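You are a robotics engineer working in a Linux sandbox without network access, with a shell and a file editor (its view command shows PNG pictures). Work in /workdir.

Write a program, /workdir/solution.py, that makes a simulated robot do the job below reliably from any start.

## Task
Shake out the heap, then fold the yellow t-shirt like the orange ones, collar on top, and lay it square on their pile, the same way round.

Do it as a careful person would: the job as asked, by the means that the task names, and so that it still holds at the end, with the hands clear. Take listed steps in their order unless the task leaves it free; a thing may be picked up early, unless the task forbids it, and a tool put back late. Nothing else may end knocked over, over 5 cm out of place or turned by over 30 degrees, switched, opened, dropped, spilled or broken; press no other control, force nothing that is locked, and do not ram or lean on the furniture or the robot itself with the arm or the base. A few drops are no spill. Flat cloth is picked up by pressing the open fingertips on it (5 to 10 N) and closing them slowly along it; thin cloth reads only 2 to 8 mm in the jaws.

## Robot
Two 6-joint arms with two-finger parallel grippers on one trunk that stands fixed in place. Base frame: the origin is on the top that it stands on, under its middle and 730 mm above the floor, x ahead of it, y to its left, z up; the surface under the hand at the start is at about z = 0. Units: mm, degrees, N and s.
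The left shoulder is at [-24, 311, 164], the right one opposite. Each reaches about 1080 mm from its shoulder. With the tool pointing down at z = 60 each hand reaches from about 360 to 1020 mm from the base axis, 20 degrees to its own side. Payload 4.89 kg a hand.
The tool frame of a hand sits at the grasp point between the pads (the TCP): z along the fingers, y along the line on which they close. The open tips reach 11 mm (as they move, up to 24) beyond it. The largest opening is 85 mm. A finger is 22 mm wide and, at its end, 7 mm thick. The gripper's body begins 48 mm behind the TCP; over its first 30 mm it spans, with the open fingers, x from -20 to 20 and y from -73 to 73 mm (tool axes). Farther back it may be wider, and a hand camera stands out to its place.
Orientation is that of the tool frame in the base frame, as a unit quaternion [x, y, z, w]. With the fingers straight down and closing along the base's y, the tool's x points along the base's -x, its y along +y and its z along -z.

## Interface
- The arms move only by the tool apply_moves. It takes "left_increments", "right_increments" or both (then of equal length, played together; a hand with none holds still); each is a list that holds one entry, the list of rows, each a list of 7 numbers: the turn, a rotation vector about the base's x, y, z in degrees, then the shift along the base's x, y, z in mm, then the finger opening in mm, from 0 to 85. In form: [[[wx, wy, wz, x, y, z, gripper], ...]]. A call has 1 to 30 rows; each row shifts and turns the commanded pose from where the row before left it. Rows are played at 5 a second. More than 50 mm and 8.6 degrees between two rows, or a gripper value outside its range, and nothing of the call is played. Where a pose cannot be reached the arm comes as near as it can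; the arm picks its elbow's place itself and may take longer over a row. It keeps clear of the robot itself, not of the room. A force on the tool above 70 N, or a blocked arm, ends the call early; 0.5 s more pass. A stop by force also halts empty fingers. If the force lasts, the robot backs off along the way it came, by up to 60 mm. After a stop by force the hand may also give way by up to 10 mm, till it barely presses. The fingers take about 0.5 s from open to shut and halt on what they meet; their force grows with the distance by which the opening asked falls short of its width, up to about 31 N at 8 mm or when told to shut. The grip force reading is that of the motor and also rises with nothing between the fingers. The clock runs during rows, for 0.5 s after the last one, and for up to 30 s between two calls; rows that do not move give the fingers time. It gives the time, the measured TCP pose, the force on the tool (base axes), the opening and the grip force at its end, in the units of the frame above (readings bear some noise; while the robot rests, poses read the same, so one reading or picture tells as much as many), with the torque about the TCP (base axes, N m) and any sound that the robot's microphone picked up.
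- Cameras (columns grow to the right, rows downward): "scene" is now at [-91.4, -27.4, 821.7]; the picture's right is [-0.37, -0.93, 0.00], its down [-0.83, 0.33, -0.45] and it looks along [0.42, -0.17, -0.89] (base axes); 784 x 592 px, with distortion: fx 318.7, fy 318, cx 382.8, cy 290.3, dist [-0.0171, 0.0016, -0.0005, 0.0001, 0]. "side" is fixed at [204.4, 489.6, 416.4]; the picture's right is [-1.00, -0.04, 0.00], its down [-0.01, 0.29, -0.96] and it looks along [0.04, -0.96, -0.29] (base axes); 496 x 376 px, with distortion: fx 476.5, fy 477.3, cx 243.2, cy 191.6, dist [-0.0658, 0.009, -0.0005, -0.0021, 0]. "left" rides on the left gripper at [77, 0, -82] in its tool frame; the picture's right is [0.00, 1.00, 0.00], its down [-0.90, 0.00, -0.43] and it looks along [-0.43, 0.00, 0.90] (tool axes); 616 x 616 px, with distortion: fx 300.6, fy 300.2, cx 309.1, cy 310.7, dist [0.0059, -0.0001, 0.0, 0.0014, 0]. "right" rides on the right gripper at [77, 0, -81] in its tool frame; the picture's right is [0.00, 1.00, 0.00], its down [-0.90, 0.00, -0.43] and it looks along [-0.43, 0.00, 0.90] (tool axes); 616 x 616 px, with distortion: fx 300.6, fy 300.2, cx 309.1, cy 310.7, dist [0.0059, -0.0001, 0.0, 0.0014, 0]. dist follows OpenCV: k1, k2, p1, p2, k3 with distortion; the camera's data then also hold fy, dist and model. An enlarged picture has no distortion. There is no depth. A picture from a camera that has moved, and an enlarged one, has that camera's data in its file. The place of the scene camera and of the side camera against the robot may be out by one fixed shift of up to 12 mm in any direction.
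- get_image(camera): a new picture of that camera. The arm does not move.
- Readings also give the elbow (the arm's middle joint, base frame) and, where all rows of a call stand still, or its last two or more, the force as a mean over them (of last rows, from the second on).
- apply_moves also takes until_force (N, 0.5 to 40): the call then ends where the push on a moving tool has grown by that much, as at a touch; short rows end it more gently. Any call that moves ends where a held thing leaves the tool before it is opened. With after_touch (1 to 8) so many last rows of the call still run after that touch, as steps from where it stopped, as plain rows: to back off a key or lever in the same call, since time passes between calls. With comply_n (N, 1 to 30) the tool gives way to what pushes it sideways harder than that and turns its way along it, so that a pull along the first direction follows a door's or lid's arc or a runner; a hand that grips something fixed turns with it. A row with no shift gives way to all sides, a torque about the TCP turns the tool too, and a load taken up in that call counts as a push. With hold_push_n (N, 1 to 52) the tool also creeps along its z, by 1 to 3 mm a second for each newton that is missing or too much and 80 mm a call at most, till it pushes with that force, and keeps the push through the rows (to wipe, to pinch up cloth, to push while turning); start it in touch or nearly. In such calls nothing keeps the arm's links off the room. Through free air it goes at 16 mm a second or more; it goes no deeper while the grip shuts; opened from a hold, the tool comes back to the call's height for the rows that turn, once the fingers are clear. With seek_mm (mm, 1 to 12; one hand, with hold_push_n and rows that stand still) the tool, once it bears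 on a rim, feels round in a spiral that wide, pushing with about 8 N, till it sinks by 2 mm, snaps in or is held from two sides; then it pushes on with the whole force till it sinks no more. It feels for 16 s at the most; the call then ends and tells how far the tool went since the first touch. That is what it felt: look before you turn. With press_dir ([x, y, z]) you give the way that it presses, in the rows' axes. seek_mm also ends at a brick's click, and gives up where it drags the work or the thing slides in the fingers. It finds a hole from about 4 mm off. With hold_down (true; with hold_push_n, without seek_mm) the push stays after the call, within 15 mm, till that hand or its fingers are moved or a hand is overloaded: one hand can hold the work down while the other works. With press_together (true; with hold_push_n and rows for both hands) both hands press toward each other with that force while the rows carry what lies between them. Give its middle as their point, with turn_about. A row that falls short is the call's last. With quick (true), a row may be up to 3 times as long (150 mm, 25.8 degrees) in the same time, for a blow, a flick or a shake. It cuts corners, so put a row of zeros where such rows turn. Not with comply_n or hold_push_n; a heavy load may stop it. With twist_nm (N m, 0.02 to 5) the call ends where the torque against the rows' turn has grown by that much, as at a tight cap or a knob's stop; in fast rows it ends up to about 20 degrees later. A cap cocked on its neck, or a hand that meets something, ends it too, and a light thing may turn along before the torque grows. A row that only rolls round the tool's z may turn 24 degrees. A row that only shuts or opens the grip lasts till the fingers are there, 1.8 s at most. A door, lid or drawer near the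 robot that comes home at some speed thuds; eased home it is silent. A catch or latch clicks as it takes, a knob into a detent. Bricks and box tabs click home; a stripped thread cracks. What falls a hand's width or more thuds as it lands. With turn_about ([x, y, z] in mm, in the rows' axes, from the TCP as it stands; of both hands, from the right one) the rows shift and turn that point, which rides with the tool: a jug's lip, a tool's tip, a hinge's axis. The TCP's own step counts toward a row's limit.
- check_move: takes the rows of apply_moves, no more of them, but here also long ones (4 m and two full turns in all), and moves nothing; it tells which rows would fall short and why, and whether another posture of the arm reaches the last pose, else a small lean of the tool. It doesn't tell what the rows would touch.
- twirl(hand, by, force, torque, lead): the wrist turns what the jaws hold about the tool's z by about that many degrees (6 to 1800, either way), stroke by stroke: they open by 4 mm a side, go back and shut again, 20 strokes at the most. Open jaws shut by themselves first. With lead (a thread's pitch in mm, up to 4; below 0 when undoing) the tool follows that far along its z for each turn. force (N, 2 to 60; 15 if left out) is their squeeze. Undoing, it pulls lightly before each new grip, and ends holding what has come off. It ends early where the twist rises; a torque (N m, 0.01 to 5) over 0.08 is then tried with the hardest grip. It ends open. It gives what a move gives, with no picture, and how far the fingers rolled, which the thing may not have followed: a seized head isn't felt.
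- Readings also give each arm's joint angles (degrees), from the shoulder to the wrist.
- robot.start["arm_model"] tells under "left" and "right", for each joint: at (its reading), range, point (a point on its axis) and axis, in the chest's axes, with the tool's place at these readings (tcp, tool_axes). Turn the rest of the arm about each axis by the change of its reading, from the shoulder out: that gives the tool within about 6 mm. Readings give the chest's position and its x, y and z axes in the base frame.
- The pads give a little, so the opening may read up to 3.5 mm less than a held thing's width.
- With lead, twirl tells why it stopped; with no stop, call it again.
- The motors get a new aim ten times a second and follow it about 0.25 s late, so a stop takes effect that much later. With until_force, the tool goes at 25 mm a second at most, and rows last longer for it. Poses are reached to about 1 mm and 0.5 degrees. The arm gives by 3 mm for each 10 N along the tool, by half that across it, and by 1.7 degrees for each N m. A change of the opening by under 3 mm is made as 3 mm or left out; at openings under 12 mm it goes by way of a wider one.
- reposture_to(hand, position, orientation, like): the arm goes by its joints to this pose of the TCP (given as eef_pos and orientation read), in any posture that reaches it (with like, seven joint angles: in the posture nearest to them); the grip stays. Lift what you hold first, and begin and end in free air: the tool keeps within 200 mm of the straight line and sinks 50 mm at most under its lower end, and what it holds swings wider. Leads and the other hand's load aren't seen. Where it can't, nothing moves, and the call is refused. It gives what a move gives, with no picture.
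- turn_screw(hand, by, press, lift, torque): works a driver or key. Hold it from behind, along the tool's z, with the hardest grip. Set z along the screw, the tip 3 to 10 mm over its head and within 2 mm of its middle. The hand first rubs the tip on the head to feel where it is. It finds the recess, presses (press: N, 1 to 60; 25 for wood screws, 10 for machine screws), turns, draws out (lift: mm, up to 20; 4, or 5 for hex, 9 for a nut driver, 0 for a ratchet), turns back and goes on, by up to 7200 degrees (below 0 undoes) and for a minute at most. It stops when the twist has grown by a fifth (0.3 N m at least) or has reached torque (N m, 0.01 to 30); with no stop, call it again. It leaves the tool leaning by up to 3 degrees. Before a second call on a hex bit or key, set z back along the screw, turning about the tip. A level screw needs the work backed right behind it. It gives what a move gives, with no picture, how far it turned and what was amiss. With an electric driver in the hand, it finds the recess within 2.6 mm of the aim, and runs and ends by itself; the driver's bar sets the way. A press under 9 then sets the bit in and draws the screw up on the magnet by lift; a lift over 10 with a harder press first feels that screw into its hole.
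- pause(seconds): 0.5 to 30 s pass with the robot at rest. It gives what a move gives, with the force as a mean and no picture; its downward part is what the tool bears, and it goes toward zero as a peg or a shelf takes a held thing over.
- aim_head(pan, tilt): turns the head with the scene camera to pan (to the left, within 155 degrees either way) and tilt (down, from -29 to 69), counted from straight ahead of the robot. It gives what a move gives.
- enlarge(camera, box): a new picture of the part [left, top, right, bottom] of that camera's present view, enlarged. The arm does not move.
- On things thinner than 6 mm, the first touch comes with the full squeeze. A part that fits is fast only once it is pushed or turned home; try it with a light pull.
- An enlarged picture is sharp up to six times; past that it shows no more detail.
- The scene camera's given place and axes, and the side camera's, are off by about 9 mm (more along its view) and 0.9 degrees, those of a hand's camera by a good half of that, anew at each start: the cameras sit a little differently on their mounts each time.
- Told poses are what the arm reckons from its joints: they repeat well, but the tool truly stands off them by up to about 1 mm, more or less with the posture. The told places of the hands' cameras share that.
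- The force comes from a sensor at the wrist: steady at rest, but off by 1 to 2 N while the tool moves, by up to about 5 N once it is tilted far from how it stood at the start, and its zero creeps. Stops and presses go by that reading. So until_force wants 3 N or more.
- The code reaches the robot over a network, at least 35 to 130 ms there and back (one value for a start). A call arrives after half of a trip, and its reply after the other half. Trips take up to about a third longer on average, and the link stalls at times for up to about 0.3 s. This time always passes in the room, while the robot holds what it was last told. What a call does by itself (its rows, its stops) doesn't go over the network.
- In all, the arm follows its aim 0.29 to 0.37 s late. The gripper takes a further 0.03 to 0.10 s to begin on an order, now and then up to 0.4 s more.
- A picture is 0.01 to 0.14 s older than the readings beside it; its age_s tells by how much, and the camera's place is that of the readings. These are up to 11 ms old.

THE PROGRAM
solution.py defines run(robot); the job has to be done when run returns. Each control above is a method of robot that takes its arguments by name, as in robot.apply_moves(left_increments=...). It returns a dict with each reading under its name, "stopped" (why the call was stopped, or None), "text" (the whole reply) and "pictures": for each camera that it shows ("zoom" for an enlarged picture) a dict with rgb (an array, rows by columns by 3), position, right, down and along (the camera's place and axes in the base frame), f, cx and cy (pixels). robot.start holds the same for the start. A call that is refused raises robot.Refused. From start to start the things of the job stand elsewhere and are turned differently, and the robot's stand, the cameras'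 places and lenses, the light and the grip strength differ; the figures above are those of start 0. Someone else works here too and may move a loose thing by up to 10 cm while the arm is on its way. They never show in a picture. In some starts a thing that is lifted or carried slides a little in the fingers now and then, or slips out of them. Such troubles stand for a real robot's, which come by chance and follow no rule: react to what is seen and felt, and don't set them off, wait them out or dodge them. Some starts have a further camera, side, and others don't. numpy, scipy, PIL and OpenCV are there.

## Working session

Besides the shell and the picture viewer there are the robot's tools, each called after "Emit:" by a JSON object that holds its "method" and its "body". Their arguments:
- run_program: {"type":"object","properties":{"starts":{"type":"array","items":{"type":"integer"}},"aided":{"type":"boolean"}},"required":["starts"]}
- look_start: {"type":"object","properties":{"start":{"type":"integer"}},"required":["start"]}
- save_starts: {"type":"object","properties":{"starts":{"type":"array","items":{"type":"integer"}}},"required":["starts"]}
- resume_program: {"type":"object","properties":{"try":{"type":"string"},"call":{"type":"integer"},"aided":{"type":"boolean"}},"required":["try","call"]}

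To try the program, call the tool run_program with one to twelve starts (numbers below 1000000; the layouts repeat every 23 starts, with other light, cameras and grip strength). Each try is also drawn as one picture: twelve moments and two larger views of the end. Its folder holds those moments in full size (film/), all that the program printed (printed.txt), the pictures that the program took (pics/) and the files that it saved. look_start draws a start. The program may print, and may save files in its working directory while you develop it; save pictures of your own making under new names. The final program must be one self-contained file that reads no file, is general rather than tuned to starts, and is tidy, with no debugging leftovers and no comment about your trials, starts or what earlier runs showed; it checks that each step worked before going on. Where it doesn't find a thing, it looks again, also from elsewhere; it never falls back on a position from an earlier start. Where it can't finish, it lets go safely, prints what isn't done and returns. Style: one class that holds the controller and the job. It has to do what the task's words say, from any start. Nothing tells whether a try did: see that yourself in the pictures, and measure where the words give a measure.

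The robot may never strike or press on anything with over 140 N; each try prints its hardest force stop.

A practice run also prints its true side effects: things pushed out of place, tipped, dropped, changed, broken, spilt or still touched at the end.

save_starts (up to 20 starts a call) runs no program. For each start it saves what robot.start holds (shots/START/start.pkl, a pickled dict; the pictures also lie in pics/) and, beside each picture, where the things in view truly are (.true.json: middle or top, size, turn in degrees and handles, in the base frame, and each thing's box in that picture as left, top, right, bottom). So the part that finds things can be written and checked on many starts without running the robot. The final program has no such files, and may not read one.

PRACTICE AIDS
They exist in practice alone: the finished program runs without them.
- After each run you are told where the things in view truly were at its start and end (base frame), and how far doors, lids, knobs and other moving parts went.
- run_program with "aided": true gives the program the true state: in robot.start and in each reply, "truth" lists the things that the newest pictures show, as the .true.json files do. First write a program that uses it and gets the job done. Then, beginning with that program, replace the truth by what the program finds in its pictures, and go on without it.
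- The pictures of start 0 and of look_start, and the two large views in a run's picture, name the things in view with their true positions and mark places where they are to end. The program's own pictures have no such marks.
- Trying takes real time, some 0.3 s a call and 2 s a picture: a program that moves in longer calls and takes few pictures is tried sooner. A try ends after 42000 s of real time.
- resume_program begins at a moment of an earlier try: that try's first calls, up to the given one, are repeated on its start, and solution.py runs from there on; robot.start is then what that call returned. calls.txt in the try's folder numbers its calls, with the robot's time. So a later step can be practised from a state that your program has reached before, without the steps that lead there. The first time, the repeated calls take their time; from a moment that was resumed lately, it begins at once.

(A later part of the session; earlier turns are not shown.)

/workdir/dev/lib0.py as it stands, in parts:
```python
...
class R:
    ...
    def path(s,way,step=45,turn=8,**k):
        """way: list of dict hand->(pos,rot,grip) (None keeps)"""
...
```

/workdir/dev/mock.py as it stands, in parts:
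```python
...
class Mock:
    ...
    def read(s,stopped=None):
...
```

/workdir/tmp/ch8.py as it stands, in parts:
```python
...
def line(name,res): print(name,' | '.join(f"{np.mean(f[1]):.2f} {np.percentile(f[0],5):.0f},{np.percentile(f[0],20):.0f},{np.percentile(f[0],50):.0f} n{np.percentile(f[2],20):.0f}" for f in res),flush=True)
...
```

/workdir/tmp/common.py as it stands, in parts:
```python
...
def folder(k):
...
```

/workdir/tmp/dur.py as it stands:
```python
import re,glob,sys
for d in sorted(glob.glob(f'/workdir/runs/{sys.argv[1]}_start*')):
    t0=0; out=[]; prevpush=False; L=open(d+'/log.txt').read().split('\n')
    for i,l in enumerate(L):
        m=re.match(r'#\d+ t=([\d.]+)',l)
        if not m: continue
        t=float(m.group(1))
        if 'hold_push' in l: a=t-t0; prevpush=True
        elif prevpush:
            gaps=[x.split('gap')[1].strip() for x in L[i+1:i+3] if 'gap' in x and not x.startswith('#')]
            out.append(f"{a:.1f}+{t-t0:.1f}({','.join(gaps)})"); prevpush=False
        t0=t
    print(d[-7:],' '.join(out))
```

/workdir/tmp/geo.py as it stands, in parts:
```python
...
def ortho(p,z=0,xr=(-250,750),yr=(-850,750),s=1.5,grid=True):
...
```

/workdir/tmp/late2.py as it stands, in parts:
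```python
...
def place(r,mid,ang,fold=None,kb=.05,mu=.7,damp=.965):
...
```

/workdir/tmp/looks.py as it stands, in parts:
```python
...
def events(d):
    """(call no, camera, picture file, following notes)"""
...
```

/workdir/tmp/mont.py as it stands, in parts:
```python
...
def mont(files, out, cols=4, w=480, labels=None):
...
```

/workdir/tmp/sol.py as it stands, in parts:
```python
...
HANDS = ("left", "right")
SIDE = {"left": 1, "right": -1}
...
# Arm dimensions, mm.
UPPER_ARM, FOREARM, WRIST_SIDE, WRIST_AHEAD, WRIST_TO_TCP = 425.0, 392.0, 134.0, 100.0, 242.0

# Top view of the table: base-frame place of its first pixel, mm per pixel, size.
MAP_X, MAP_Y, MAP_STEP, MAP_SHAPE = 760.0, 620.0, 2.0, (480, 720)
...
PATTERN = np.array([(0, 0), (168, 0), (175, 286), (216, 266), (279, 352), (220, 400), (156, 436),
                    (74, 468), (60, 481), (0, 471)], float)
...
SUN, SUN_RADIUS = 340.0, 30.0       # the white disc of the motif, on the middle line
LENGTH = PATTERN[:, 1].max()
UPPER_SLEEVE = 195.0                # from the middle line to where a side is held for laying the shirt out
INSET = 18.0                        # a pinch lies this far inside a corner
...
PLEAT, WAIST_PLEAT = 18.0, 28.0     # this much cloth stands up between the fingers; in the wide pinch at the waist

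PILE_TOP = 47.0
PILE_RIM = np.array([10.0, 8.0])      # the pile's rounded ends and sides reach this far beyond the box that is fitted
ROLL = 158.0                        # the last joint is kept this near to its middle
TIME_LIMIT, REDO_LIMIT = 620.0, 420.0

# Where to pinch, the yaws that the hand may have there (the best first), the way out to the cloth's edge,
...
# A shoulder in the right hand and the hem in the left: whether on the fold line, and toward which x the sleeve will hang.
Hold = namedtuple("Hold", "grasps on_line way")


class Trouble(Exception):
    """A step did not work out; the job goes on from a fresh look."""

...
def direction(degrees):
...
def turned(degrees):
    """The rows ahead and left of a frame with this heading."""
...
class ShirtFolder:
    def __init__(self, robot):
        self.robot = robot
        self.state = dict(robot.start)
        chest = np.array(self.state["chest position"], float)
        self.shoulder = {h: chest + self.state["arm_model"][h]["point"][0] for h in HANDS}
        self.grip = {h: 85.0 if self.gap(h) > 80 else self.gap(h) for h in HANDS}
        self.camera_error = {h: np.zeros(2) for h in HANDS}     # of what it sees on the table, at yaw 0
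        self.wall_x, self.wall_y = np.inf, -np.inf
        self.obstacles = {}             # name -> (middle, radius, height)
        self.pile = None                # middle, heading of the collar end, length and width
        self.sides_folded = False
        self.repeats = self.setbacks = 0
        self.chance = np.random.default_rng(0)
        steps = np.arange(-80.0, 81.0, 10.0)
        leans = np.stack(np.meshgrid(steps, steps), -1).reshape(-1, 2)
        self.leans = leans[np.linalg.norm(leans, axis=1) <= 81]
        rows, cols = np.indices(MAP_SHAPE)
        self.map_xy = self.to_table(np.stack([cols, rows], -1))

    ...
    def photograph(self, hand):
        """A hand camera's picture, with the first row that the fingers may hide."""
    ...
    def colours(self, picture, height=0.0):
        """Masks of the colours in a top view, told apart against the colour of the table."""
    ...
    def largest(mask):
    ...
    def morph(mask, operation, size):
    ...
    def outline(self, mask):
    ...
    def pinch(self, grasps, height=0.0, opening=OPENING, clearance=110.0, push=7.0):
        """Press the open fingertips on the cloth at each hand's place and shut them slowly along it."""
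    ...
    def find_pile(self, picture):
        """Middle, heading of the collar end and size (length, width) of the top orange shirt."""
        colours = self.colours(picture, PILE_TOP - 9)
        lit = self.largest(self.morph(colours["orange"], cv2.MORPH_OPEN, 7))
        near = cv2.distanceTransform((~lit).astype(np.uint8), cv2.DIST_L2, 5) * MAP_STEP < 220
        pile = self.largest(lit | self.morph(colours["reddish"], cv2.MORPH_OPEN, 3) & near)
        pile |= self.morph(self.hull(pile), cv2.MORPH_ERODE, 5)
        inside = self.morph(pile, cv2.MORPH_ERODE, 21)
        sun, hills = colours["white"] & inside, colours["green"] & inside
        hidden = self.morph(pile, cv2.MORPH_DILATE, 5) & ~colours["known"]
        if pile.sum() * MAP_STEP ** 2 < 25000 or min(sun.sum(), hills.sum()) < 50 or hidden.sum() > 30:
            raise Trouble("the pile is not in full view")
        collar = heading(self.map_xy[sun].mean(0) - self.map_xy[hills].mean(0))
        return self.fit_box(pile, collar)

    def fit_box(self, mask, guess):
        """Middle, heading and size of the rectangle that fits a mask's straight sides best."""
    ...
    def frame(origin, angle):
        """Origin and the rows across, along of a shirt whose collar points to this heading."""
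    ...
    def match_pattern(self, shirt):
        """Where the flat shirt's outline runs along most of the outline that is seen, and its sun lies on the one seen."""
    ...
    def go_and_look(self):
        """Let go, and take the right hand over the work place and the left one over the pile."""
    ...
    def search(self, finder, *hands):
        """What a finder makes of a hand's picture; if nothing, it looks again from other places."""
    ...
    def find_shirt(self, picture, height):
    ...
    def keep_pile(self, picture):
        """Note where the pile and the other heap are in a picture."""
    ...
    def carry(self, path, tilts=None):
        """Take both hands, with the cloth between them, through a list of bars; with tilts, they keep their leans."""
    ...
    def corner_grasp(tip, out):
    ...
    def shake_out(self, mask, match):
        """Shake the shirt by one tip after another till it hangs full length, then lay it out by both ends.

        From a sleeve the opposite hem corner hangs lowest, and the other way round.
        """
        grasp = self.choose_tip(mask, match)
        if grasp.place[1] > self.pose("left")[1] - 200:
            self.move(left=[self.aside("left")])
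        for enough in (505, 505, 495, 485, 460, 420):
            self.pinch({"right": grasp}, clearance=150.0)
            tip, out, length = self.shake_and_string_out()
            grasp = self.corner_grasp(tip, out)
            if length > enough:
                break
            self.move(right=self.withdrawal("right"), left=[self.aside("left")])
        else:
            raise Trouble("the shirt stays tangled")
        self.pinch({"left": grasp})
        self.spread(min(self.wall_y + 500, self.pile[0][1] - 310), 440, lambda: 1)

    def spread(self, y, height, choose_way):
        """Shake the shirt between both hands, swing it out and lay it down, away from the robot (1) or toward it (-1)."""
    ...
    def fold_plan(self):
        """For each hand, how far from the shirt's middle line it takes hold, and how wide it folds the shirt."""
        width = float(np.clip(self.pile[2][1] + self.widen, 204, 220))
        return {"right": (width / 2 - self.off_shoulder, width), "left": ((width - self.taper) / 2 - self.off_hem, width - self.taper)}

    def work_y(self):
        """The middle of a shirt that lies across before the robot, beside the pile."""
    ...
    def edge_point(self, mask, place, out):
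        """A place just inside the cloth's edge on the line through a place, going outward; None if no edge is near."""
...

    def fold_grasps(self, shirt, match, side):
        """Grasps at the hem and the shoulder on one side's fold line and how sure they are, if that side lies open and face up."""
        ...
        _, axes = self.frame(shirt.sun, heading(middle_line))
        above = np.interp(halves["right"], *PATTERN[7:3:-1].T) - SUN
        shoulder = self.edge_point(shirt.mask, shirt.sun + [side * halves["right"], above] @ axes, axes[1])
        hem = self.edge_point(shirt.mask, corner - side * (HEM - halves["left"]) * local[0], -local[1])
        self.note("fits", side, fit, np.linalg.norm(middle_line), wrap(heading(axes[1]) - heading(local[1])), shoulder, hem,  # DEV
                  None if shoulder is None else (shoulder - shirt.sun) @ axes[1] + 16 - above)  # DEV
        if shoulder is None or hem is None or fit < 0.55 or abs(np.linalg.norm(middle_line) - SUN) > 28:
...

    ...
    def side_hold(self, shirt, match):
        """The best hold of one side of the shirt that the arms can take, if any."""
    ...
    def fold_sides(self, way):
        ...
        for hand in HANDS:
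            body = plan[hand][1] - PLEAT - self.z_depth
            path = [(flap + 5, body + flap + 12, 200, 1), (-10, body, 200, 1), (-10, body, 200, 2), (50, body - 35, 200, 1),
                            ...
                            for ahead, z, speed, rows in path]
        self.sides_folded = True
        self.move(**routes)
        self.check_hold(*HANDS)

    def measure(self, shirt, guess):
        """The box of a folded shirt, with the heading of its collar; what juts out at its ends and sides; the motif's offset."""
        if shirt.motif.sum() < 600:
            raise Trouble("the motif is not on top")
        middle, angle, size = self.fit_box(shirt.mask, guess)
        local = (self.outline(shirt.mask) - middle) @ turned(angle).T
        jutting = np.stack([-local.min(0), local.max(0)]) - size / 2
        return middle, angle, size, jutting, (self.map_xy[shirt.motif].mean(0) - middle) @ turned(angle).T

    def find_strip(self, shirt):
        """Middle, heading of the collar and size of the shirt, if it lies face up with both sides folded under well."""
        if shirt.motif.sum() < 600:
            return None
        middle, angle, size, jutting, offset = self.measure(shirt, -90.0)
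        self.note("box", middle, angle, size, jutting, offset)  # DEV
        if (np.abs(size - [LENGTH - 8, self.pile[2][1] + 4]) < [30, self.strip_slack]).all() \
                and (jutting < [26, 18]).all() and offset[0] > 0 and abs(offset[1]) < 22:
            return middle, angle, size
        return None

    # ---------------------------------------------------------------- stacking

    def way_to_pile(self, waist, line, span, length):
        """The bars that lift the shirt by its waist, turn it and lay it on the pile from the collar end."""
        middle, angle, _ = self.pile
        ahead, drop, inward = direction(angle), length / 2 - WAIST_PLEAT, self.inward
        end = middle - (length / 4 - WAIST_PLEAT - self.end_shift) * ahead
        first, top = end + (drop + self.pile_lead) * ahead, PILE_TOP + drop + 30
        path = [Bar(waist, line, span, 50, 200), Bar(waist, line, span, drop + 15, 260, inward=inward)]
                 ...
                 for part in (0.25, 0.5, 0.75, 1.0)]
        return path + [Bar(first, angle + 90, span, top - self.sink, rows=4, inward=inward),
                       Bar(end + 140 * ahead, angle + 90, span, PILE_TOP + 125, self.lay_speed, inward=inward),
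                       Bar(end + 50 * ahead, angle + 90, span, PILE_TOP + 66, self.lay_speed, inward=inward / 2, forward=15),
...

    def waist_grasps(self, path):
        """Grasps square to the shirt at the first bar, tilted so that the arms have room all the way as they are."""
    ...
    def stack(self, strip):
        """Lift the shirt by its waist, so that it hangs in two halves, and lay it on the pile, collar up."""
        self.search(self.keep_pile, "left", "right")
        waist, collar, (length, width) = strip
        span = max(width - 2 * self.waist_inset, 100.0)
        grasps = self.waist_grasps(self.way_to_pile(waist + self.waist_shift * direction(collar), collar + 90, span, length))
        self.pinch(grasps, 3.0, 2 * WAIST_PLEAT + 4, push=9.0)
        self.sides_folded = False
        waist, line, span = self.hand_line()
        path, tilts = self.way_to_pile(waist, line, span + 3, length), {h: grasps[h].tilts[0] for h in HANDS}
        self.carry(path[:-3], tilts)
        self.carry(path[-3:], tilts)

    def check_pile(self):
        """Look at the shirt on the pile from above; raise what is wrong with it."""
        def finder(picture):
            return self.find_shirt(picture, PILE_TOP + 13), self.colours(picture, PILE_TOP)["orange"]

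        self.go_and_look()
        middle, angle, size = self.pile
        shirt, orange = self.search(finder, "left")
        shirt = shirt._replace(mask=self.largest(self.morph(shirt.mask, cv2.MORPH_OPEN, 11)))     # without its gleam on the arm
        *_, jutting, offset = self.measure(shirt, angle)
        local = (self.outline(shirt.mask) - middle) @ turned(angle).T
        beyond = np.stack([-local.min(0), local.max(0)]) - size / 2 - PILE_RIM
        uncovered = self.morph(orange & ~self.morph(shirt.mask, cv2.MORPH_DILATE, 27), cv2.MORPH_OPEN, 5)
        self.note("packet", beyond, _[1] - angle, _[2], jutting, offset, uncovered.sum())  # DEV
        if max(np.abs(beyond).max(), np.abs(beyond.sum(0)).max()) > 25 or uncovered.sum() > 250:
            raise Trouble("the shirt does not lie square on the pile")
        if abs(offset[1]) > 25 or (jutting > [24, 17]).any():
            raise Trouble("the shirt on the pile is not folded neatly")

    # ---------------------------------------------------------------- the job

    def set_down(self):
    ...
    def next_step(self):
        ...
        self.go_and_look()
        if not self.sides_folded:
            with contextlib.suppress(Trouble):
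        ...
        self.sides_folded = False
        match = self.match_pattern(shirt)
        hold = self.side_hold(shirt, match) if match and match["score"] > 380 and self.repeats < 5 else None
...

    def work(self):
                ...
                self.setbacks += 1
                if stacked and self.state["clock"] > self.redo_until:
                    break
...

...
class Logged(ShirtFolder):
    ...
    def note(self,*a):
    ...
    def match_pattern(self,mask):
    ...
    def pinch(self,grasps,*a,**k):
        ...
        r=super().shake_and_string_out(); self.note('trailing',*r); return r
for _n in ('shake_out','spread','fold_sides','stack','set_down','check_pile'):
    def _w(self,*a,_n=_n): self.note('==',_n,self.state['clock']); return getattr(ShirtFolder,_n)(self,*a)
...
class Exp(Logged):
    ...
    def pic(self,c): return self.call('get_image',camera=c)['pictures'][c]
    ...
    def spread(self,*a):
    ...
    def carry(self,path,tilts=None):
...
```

```bash
cd /workdir/tmp; python3 dur.py 019 2>&1 | tail -15; cat looks4.py; python3 - <<'EOF'
import re,glob
for d in sorted(glob.glob('/workdir/runs/019_start*')):
    L=open(d+'/log.txt').read().split('\n'); out=[]
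    for i,l in enumerate(L):
        if l.startswith('#') and 'apply_moves [2] {}' in l:
            out.append('/'.join(re.findall(r'gap ([\d.]+)',' '.join(x for x in L[i+1:i+3] if x.startswith('   ')))))
    print(d[-7:],*out)
EOF
```

```text
_start1 3.2+1.4(6.7) 2.9+6.0(3.2) 3.1+2.0(3.2) 2.5+1.8(3.5) 12.4+1.7(3.2) 2.7+1.8(4.3) 3.1+6.0(3.5) 3.1+6.9(4.1,3.5) 3.5+6.0(3.5,3.5) 4.6+6.0(6.1,6.4)
start11 2.5+1.7(2.7) 3.5+1.6(3.5) 2.5+1.3(7.0) 2.9+1.6(3.9) 2.5+1.3(6.6) 2.5+1.2(5.5) 2.7+1.3(3.1) 3.2+3.4(3.1,3.5) 2.5+6.0(4.3,3.5) 4.3+6.0(6.2,6.6)
start13 3.1+1.7(3.9) 2.8+5.9(3.9) 2.5+5.9(3.9) 3.1+1.7(4.4) 2.4+5.9(3.9) 7.6+6.0(3.7) 2.8+5.9(3.9) 2.6+5.9(3.9,3.7) 2.6+5.9(3.9,4.4) 3.5+5.9(6.4,6.9)
start14 2.5+6.5(4.3) 2.7+1.7(4.0) 2.5+2.6(3.2) 12.5+1.8(3.6) 3.4+6.8(3.6,3.2) 2.8+5.9(3.6,3.2) 4.6+1.3(6.1,6.1)
start16 2.6+5.9(6.8) 3.1+1.8(4.3) 2.5+6.0(6.1) 3.2+6.8(4.3) 2.5+6.0(4.3) 3.9+6.0(3.6,3.6) 3.1+6.0(3.6,3.6) 3.2+1.3(3.6) 3.1+6.0(4.0) 2.6+1.9(4.0) 3.1+1.8(4.3) 3.0+1.7(4.0) 3.1+1.8(4.7) 2.5+6.6(2.2) 3.2+6.8(3.6,4.0)
start19 2.7+1.4(6.7) 2.7+5.9(3.6) 2.9+1.9(3.6) 3.1+5.9(4.4,4.0) 3.1+6.8(4.0,3.6) 3.7+1.9(6.3,6.7)
start21 2.9+1.3(7.6) 2.5+1.7(4.1) 3.0+6.7(3.2) 3.2+5.9(3.2) 2.8+5.9(4.1,3.6) 3.2+5.9(3.6,3.2) 3.7+5.9(6.0,6.9)
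start22 3.1+1.9(4.4) 3.3+1.5(4.4) 3.1+1.7(3.3) 17.2+5.9(3.7) 3.1+5.9(3.7,4.1) 7.6+5.9(3.7,3.7) 3.9+1.4(5.2,6.3)
_start3 4.0+5.9(8.1) 3.1+1.7(4.8) 2.5+1.7(4.5) 2.9+5.8(3.6) 2.9+1.7(3.6) 2.9+5.9(4.5,3.9) 3.0+5.9(3.9,3.9) 3.5+1.4(6.9,6.0)
_start4 3.0+1.3(6.5) 2.8+5.9(4.0) 3.0+1.3(4.3) 3.1+5.9(3.6) 2.6+6.0(4.0) 3.1+1.7(4.0) 3.8+1.7(3.6) 2.5+5.8(2.9) 2.6+6.7(3.1,4.0) 3.1+5.8(3.1,3.6) 3.7+1.4(5.5,6.8)
_start6 3.2+5.9(3.9) 3.0+5.9(3.9) 2.5+5.8(6.6) 3.0+2.6(3.5) 2.7+5.8(5.9) 12.3+5.9(3.5) 2.5+5.9(7.0) 2.5+5.9(3.9,3.9) 3.1+5.8(3.5,3.5) 3.3+6.7(5.5,6.6)
_start7 3.5+1.4(7.3) 3.2+1.8(4.8) 2.9+6.0(2.8) 2.9+6.0(3.9) 3.4+6.0(3.9,3.6) 3.2+6.1(3.9,3.9) 4.4+6.1(6.7,6.7)
from looks3 import *
run=sys.argv[1]; cols=int(sys.argv[2]); ims=[];lab=[]
for s in sys.argv[3:]:
    for e in events(f'/workdir/runs/{run}_start{s}'):
        n=' '.join(e['notes'])
        if e['file'] and e['t']>20 and re.search('match|box',n):
            m=re.search(r'match (-?\d+)',n); t=truth(e)
            ims.append(vt(e)); lab.append(f"{s} t{e['t']:.0f} "+('M'+m.group(1) if m else 'box')+(f" o{t.get('lies_open')}" if t else ''))
mont(ims,'/workdir/tmp/m1.png',cols,1960//cols,lab)
_start1 6.7 3.2 3.2 3.5 3.2 4.3 3.5 4.1/3.5 3.5/3.5 6.1/6.4
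start11 2.7 3.5 7.0 3.9 6.6 5.5 3.1 3.1/3.5 4.3/3.5 6.2/6.6
start13 3.9 3.9 3.9 4.4 3.9 3.7 3.9 3.9/3.7 3.9/4.4 6.4/6.9
start14 85.3/85.3 4.3 4.0 3.2 3.6 3.6/3.2 3.6/3.2 6.1/6.1
start16 85.3/85.3 6.8 4.3 6.1 4.3 4.3 3.6/3.6 3.6/3.6 85.3 3.6 4.0 4.0 4.3 4.0 4.7 2.2 3.6/4.0
start19 6.7 3.6 3.6 4.4/4.0 4.0/3.6 6.3/6.7
start21 7.6 4.1 3.2 3.2 4.1/3.6 3.6/3.2 6.0/6.9
start22 4.4 4.4 3.3 3.7 3.7/4.1 3.7/3.7 5.2/6.3
_start3 8.1 4.8 4.5 3.6 3.6 4.5/3.9 3.9/3.9 6.9/6.0
_start4 6.5 4.0 4.3 3.6 4.0 4.0 85.2 3.6 2.9 3.1/4.0 3.1/3.6 5.5/6.8
_start6 85.0/85.0 3.9 3.9 6.6 3.5 5.9 3.5 7.0 3.9/3.9 3.5/3.5 5.5/6.6
_start7 7.3 4.8 2.8 3.9 3.9/3.6 3.9/3.9 6.7/6.7
```

```bash
cd /workdir/dev; cp head.py head_019.py; cp survey.py survey_019.py; python3 - <<'EOF'
import re
def sub(s,a,b,n=1):
    assert s.count(a)>=1,a
    assert n==0 or s.count(a)==n,(a,s.count(a))
    return s.replace(a,b)
h=open('head.py').read()
h=sub(h,"LENGTH = PATTERN[:, 1].max()\n","COLLAR, LENGTH = PATTERN[8]         # a tip of the collar\n")
h=sub(h,'''PILE_TOP = 47.0
PILE_RIM = np.array([10.0, 8.0])      # the pile's rounded ends and sides reach this far beyond the box that is fitted
ROLL = 158.0                        # the last joint is kept this near to its middle
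TIME_LIMIT, REDO_LIMIT = 620.0, 420.0
''','''TAPER = 20.0                        # the hem end is folded this much narrower, so that it stays under the shoulders
WAIST_INSET = 42.0                  # the pinches at the waist lie this far inside the folded sides

PILE_TOP = 47.0
PILE_RIM = np.array([10.0, 8.0])    # the pile's rounded ends and sides reach this far beyond the box that is fitted
PILE_SKEW = 2.5                     # that box is turned by so many degrees from the top shirt's middle line
LOOSE, STRIP, PACKET = 4.0, 9.0, PILE_TOP + 13      # the stages of the shirt, by the height of its outline
TIME_LIMIT, REDO_LIMIT = 750.0, 450.0               # s; after the second, a shirt on the pile is left there
''')
h=sub(h,"WRIST_TO_TCP = 425.0, 392.0, 134.0, 100.0, 242.0\n","WRIST_TO_TCP = 425.0, 392.0, 134.0, 100.0, 242.0\nROLL = 158.0                        # the last joint is kept within so many degrees of its middle\n")
h=sub(h,'''Hold = namedtuple("Hold", "grasps on_line way")
''','''Hold = namedtuple("Hold", "grasps on_line way")
# The box round a folded shirt, with the heading of its collar end; what juts out of its ends and sides;
# how far the collar is from its middle line.
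Box = namedtuple("Box", "middle angle size jutting collar")
''')
h=sub(h,"        self.sides_folded = False\n        self.repeats = self.setbacks = 0\n","        self.stage = LOOSE\n        self.repeats = self.refolds = self.setbacks = 0\n")
open('head.py','w').write(h)

s=open('survey.py').read()
s=sub(s,"        return self.fit_box(pile, collar)\n","        middle, angle, size = self.fit_box(pile, collar)\n        return middle, angle + PILE_SKEW, size\n")
open('survey.py','w').write(s)

j=open('job.py').read()
j=sub(j,"(505, 505, 495, 485, 460, 420)","(500, 490, 475, 460, 445, 420)")
j=sub(j,'''        width = float(np.clip(self.pile[2][1] + self.widen, 204, 220))
        return {"right": (width / 2 - self.off_shoulder, width), "left": ((width - self.taper) / 2 - self.off_hem, width - self.taper)}
''','''        width = float(np.clip(self.pile[2][1] + 10, 207, 214))
        return {hand: (wide / 2 - 6, wide) for hand, wide in (("right", width), ("left", width - TAPER))}
''')
j=sub(j,'''    def fold_grasps(self''','''    def collar_tip(self, shirt, axes, side):
        """The collar's tip on one side of a shirt that lies face up; None if no edge is near its place."""
        edge = self.outline(shirt.mask)
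        near = edge[np.linalg.norm(edge - shirt.sun - [side * COLLAR, LENGTH - SUN] @ axes, axis=1) < 45]
        return near[(near @ ([0.15 * side, 1] @ axes)).argmax()] if len(near) else None

    def fold_grasps(self''')
j=sub(j,'''        above = np.interp(halves["right"], *PATTERN[7:3:-1].T) - SUN
        shoulder = self.edge_point(shirt.mask, shirt.sun + [side * halves["right"], above] @ axes, axes[1])
''','''        tip = self.collar_tip(shirt, axes, side)
        if tip is None:
            return None
        shoulder = self.edge_point(shirt.mask, tip + [side * (halves["right"] - COLLAR), -22] @ axes, axes[1])
''')
j=sub(j,'''shoulder, hem,  # DEV
                  None if shoulder is None else (shoulder - shirt.sun) @ axes[1] + 16 - above)  # DEV''','''shoulder, hem, (tip - shirt.sun) @ axes.T)  # DEV''')
j=sub(j,"plan[hand][1] - PLEAT - self.z_depth","plan[hand][1] - PLEAT")
j=sub(j,"        self.sides_folded = True\n","        self.stage = STRIP\n")
a=j.index("    def measure(self"); b=j.index("    # ---------------------------------------------------------------- stacking")
j=j[:a]+'''    def measure(self, shirt, guess):
        """The box round a folded shirt whose collar end points about this way; None unless the collar is on top."""
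        if shirt.sun is None:
            return None
        middle, angle, size = self.fit_box(shirt.mask, guess)
        axes = self.frame(middle, angle)[1]
        tips = [self.collar_tip(shirt, axes, side) for side in (-1, 1)]
        if any(tip is None for tip in tips):
            return None
        jutting = np.abs((self.outline(shirt.mask) - middle) @ turned(angle).T).max(0) - size / 2
        self.note("box", middle, angle, size, jutting, (np.mean(tips, 0) - middle) @ axes[0])  # DEV
        return Box(middle, angle, size, jutting, abs((np.mean(tips, 0) - middle) @ axes[0]))

    def is_neat(self, strip):
        """Whether a shirt with its sides folded under is fit for the pile; less is asked after each refolding."""
        size = [LENGTH - 8, self.fold_plan()["left"][1]]
        faults = np.array([*np.abs(strip.size - size), *strip.jutting, strip.collar])
        return (faults < np.multiply([30, 17, 20, 13, 16], 1 + 0.25 * self.refolds)).all()

    def unfold(self, mask, strip):
        """Take a badly folded shirt by the corners of its far side and spread it out again."""
        edge = self.outline(mask)
        outs = {hand: direction(strip.angle + 90 + 45 * SIDE[hand]) for hand in HANDS}
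        self.refolds += 1
        self.pinch({hand: self.corner_grasp(edge[(edge @ out).argmax()], out) for hand, out in outs.items()})
        self.spread(self.work_y(), 480, lambda: 1)

'''+j[b:]
j=sub(j,"ahead, drop, inward = direction(angle), length / 2 - WAIST_PLEAT, self.inward","ahead, drop, inward = direction(angle), length / 2 - WAIST_PLEAT, 5.0")
j=sub(j,"WAIST_PLEAT - self.end_shift)","WAIST_PLEAT + 2)")
j=sub(j,"self.pile_lead","55"); j=sub(j,"self.sink","18"); j=sub(j,"self.lay_speed","200",2)
j=sub(j,'''        waist, collar, (length, width) = strip
        span = max(width - 2 * self.waist_inset, 100.0)
        grasps = self.waist_grasps(self.way_to_pile(waist + self.waist_shift * direction(collar), collar + 90, span, length))
''','''        waist, (length, width) = strip.middle + 3 * direction(strip.angle), strip.size
        span = max(width - 2 * WAIST_INSET, 100.0)
        grasps = self.waist_grasps(self.way_to_pile(waist, strip.angle + 90, span, length))
''')
j=sub(j,"push=9.0)\n        self.sides_folded = False\n","push=9.0)\n        self.stage = LOOSE\n")
j=sub(j,"        self.carry(path[-3:], tilts)\n","        self.carry(path[-3:], tilts)\n        self.stage = PACKET\n")
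a=j.index("    def check_pile(self"); b=j.index("    # ---------------------------------------------------------------- the job")
j=j[:a]+'''    def check_pile(self):
        """Look at the shirt on the pile from above; raise what is wrong with it."""
        def finder(picture):
            return self.find_shirt(picture, PACKET), self.colours(picture, PILE_TOP)["orange"]

        self.go_and_look()
        middle, angle, size = self.pile
        shirt, orange = self.search(finder, "left")
        body = self.largest(self.morph(shirt.mask, cv2.MORPH_OPEN, 11))     # without the shirt's gleam on the arm
        shirt = shirt._replace(mask=self.largest(shirt.mask & self.morph(body, cv2.MORPH_DILATE, 7)))
        local = (self.outline(shirt.mask) - middle) @ turned(angle).T
        beyond = np.stack([-local.min(0), local.max(0)]) - size / 2 - PILE_RIM
        uncovered = self.morph(orange & ~self.morph(body, cv2.MORPH_DILATE, 27), cv2.MORPH_OPEN, 5)
        self.note("packet", beyond, uncovered.sum())  # DEV
        box = self.measure(shirt, angle)
        if max(np.abs(beyond).max(), np.abs(beyond.sum(0)).max()) > 25 or uncovered.sum() > 250:
            raise Trouble("the shirt does not lie square on the pile")
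        if box is None or box.collar > 22 or (box.jutting > [18, 16]).any():
            raise Trouble("the shirt on the pile is not folded neatly")

'''+j[b:]
a=j.index("        if not self.sides_folded:"); b=j.index("        match = self.match_pattern(shirt)")
j=j[:a]+'''        if self.stage == LOOSE:
            with contextlib.suppress(Trouble):
                self.keep_pile(self.photograph("left"))
        shirt = self.search(lambda picture: self.find_shirt(picture, self.stage), "right", "left")
        self.repeats += 1
        strip = self.measure(shirt, -90.0) if self.stage == STRIP and self.repeats < 3 else None
        if strip and self.is_neat(strip):
            self.stack(strip)
            return True
        self.stage = LOOSE
        if strip and strip.size[0] > 400:
            self.unfold(shirt.mask, strip)
            return False
'''+j[b:]
j=sub(j,"self.redo_until","REDO_LIMIT")
open('job.py','w').write(j)
l=open('log.py').read()
l=re.sub(r"    z_depth=.*\n","",l); l=sub(l,"'shake_out','spread'","'shake_out','unfold','spread'")
open('log.py','w').write(l)
EOF
grep -n "self\.\(widen\|taper\|off_\|strip_slack\|waist_i\|waist_s\|inward\|sides_folded\)" *.py | grep -E "^(head|ctl|survey|match|job)\.py"; cd ..; python3 dev/build.py tmp/sol.py head ctl survey match job log ids e11
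cat > tmp/re.py.txt <<'EOF'
EOF
rm tmp/re.py.txt
cat > tmp/redo.py <<'EOF'
"""replay the vision decisions of the current build on logged pictures"""
from common import *
ims=[];lab=[]
for d in sys.argv[1:]:
    k=int(d.split('start')[1]); f=folder(k); out=[]
    f.note=lambda *a:out.append(' '.join(str(np.round(x).tolist() if isinstance(x,(np.ndarray,float,np.floating)) else x) for x in a)) if a[0] in('box','packet') else None
    log=open('/workdir/runs/'+d+'/log.txt').read().split('\n')
    for e in events('/workdir/runs/'+d):
        n=' '.join(e['notes'])
        if not e['file'] or e['cam'] not in m.HANDS: continue
        p=pic(e); cam=[x for x in log if x.startswith('camera '+e['cam'])]
        if cam and e['n']>12: p['position']=p['position']-[*eval(cam[0].split(' ',2)[2]),0]
        if re.search(r'(^| )pile \[',n): f.keep_pile(p)
        elif 'packet' in n:
            f.go_and_look=lambda:None; f.search=lambda fn,*h:fn(p)
            try: f.check_pile(); out.append('OK')
            except m.Trouble as t: out.append(str(t)[-14:])
        elif 'box [' in n:
            b=f.measure(f.find_shirt(p,9),-90.); out.append('neat' if b and f.is_neat(b) else 'REFOLD')
        elif 'hold (True' in n:
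            s=f.find_shirt(p,4); h=f.side_hold(s,f.match_pattern(s))
            pn={a:g.place for a,g in h.grasps.items()}; out.append(str(h[1:]))
            c=(pn['left']+pn['right'])/2; W=f.wall_x; x0,x1,y0,y1=W-560,W+20,c[1]-310,c[1]+290
            im=ortho(p,4,(x0,x1),(y0,y1),1.0)
            for q in pn.values(): cv2.circle(im,(int(y1-q[1]),int(x1-q[0])),6,(0,0,255),2)
            ims.append(im); lab.append(d)
    print(d,*out,sep=' | ')
mont(ims,'/workdir/tmp/m1.png',6,326,lab)
EOF
cd tmp; python3 redo.py 019_start{1,4,11,13,19,21,3,6,7,14,22,16} 018_start{0,2,20,11}
```

```text
ctl.py:12:        self.sides_folded = False
job.py:216:        width = float(np.clip(self.pile[2][1] + self.widen, 204, 220))
job.py:217:        return {"right": (width / 2 - self.off_shoulder, width), "left": ((width - self.taper) / 2 - self.off_hem, width - self.taper)}
job.py:300:        self.sides_folded = True
job.py:319:        if (np.abs(size - [LENGTH - 8, self.pile[2][1] + 4]) < [30, self.strip_slack]).all() \
job.py:329:        ahead, drop, inward = direction(angle), length / 2 - WAIST_PLEAT, self.inward
job.py:357:        span = max(width - 2 * self.waist_inset, 100.0)
job.py:358:        grasps = self.waist_grasps(self.way_to_pile(waist + self.waist_shift * direction(collar), collar + 90, span, length))
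job.py:360:        self.sides_folded = False
job.py:403:        if not self.sides_folded:
job.py:406:        shirt = self.search(lambda picture: self.find_shirt(picture, 9.0 if self.sides_folded else 4.0), "right", "left")
job.py:408:        strip = self.find_strip(shirt) if self.sides_folded and self.repeats < 3 else None
job.py:412:        self.sides_folded = FalseTraceback (most recent call last):
  File "<stdin>", line 28, in <module>
  File "<stdin>", line 3, in sub
AssertionError:         self.sides_folded = False
        self.repeats = self.setbacks = 0

Traceback (most recent call last):
  File "/workdir/tmp/redo.py", line 19, in <module>
    b=f.measure(f.find_shirt(p,9),-90.); out.append('neat' if b and f.is_neat(b) else 'REFOLD')
                                                                    ^^^^^^^^^
AttributeError: 'ShirtFolder' object has no attribute 'is_neat'
```

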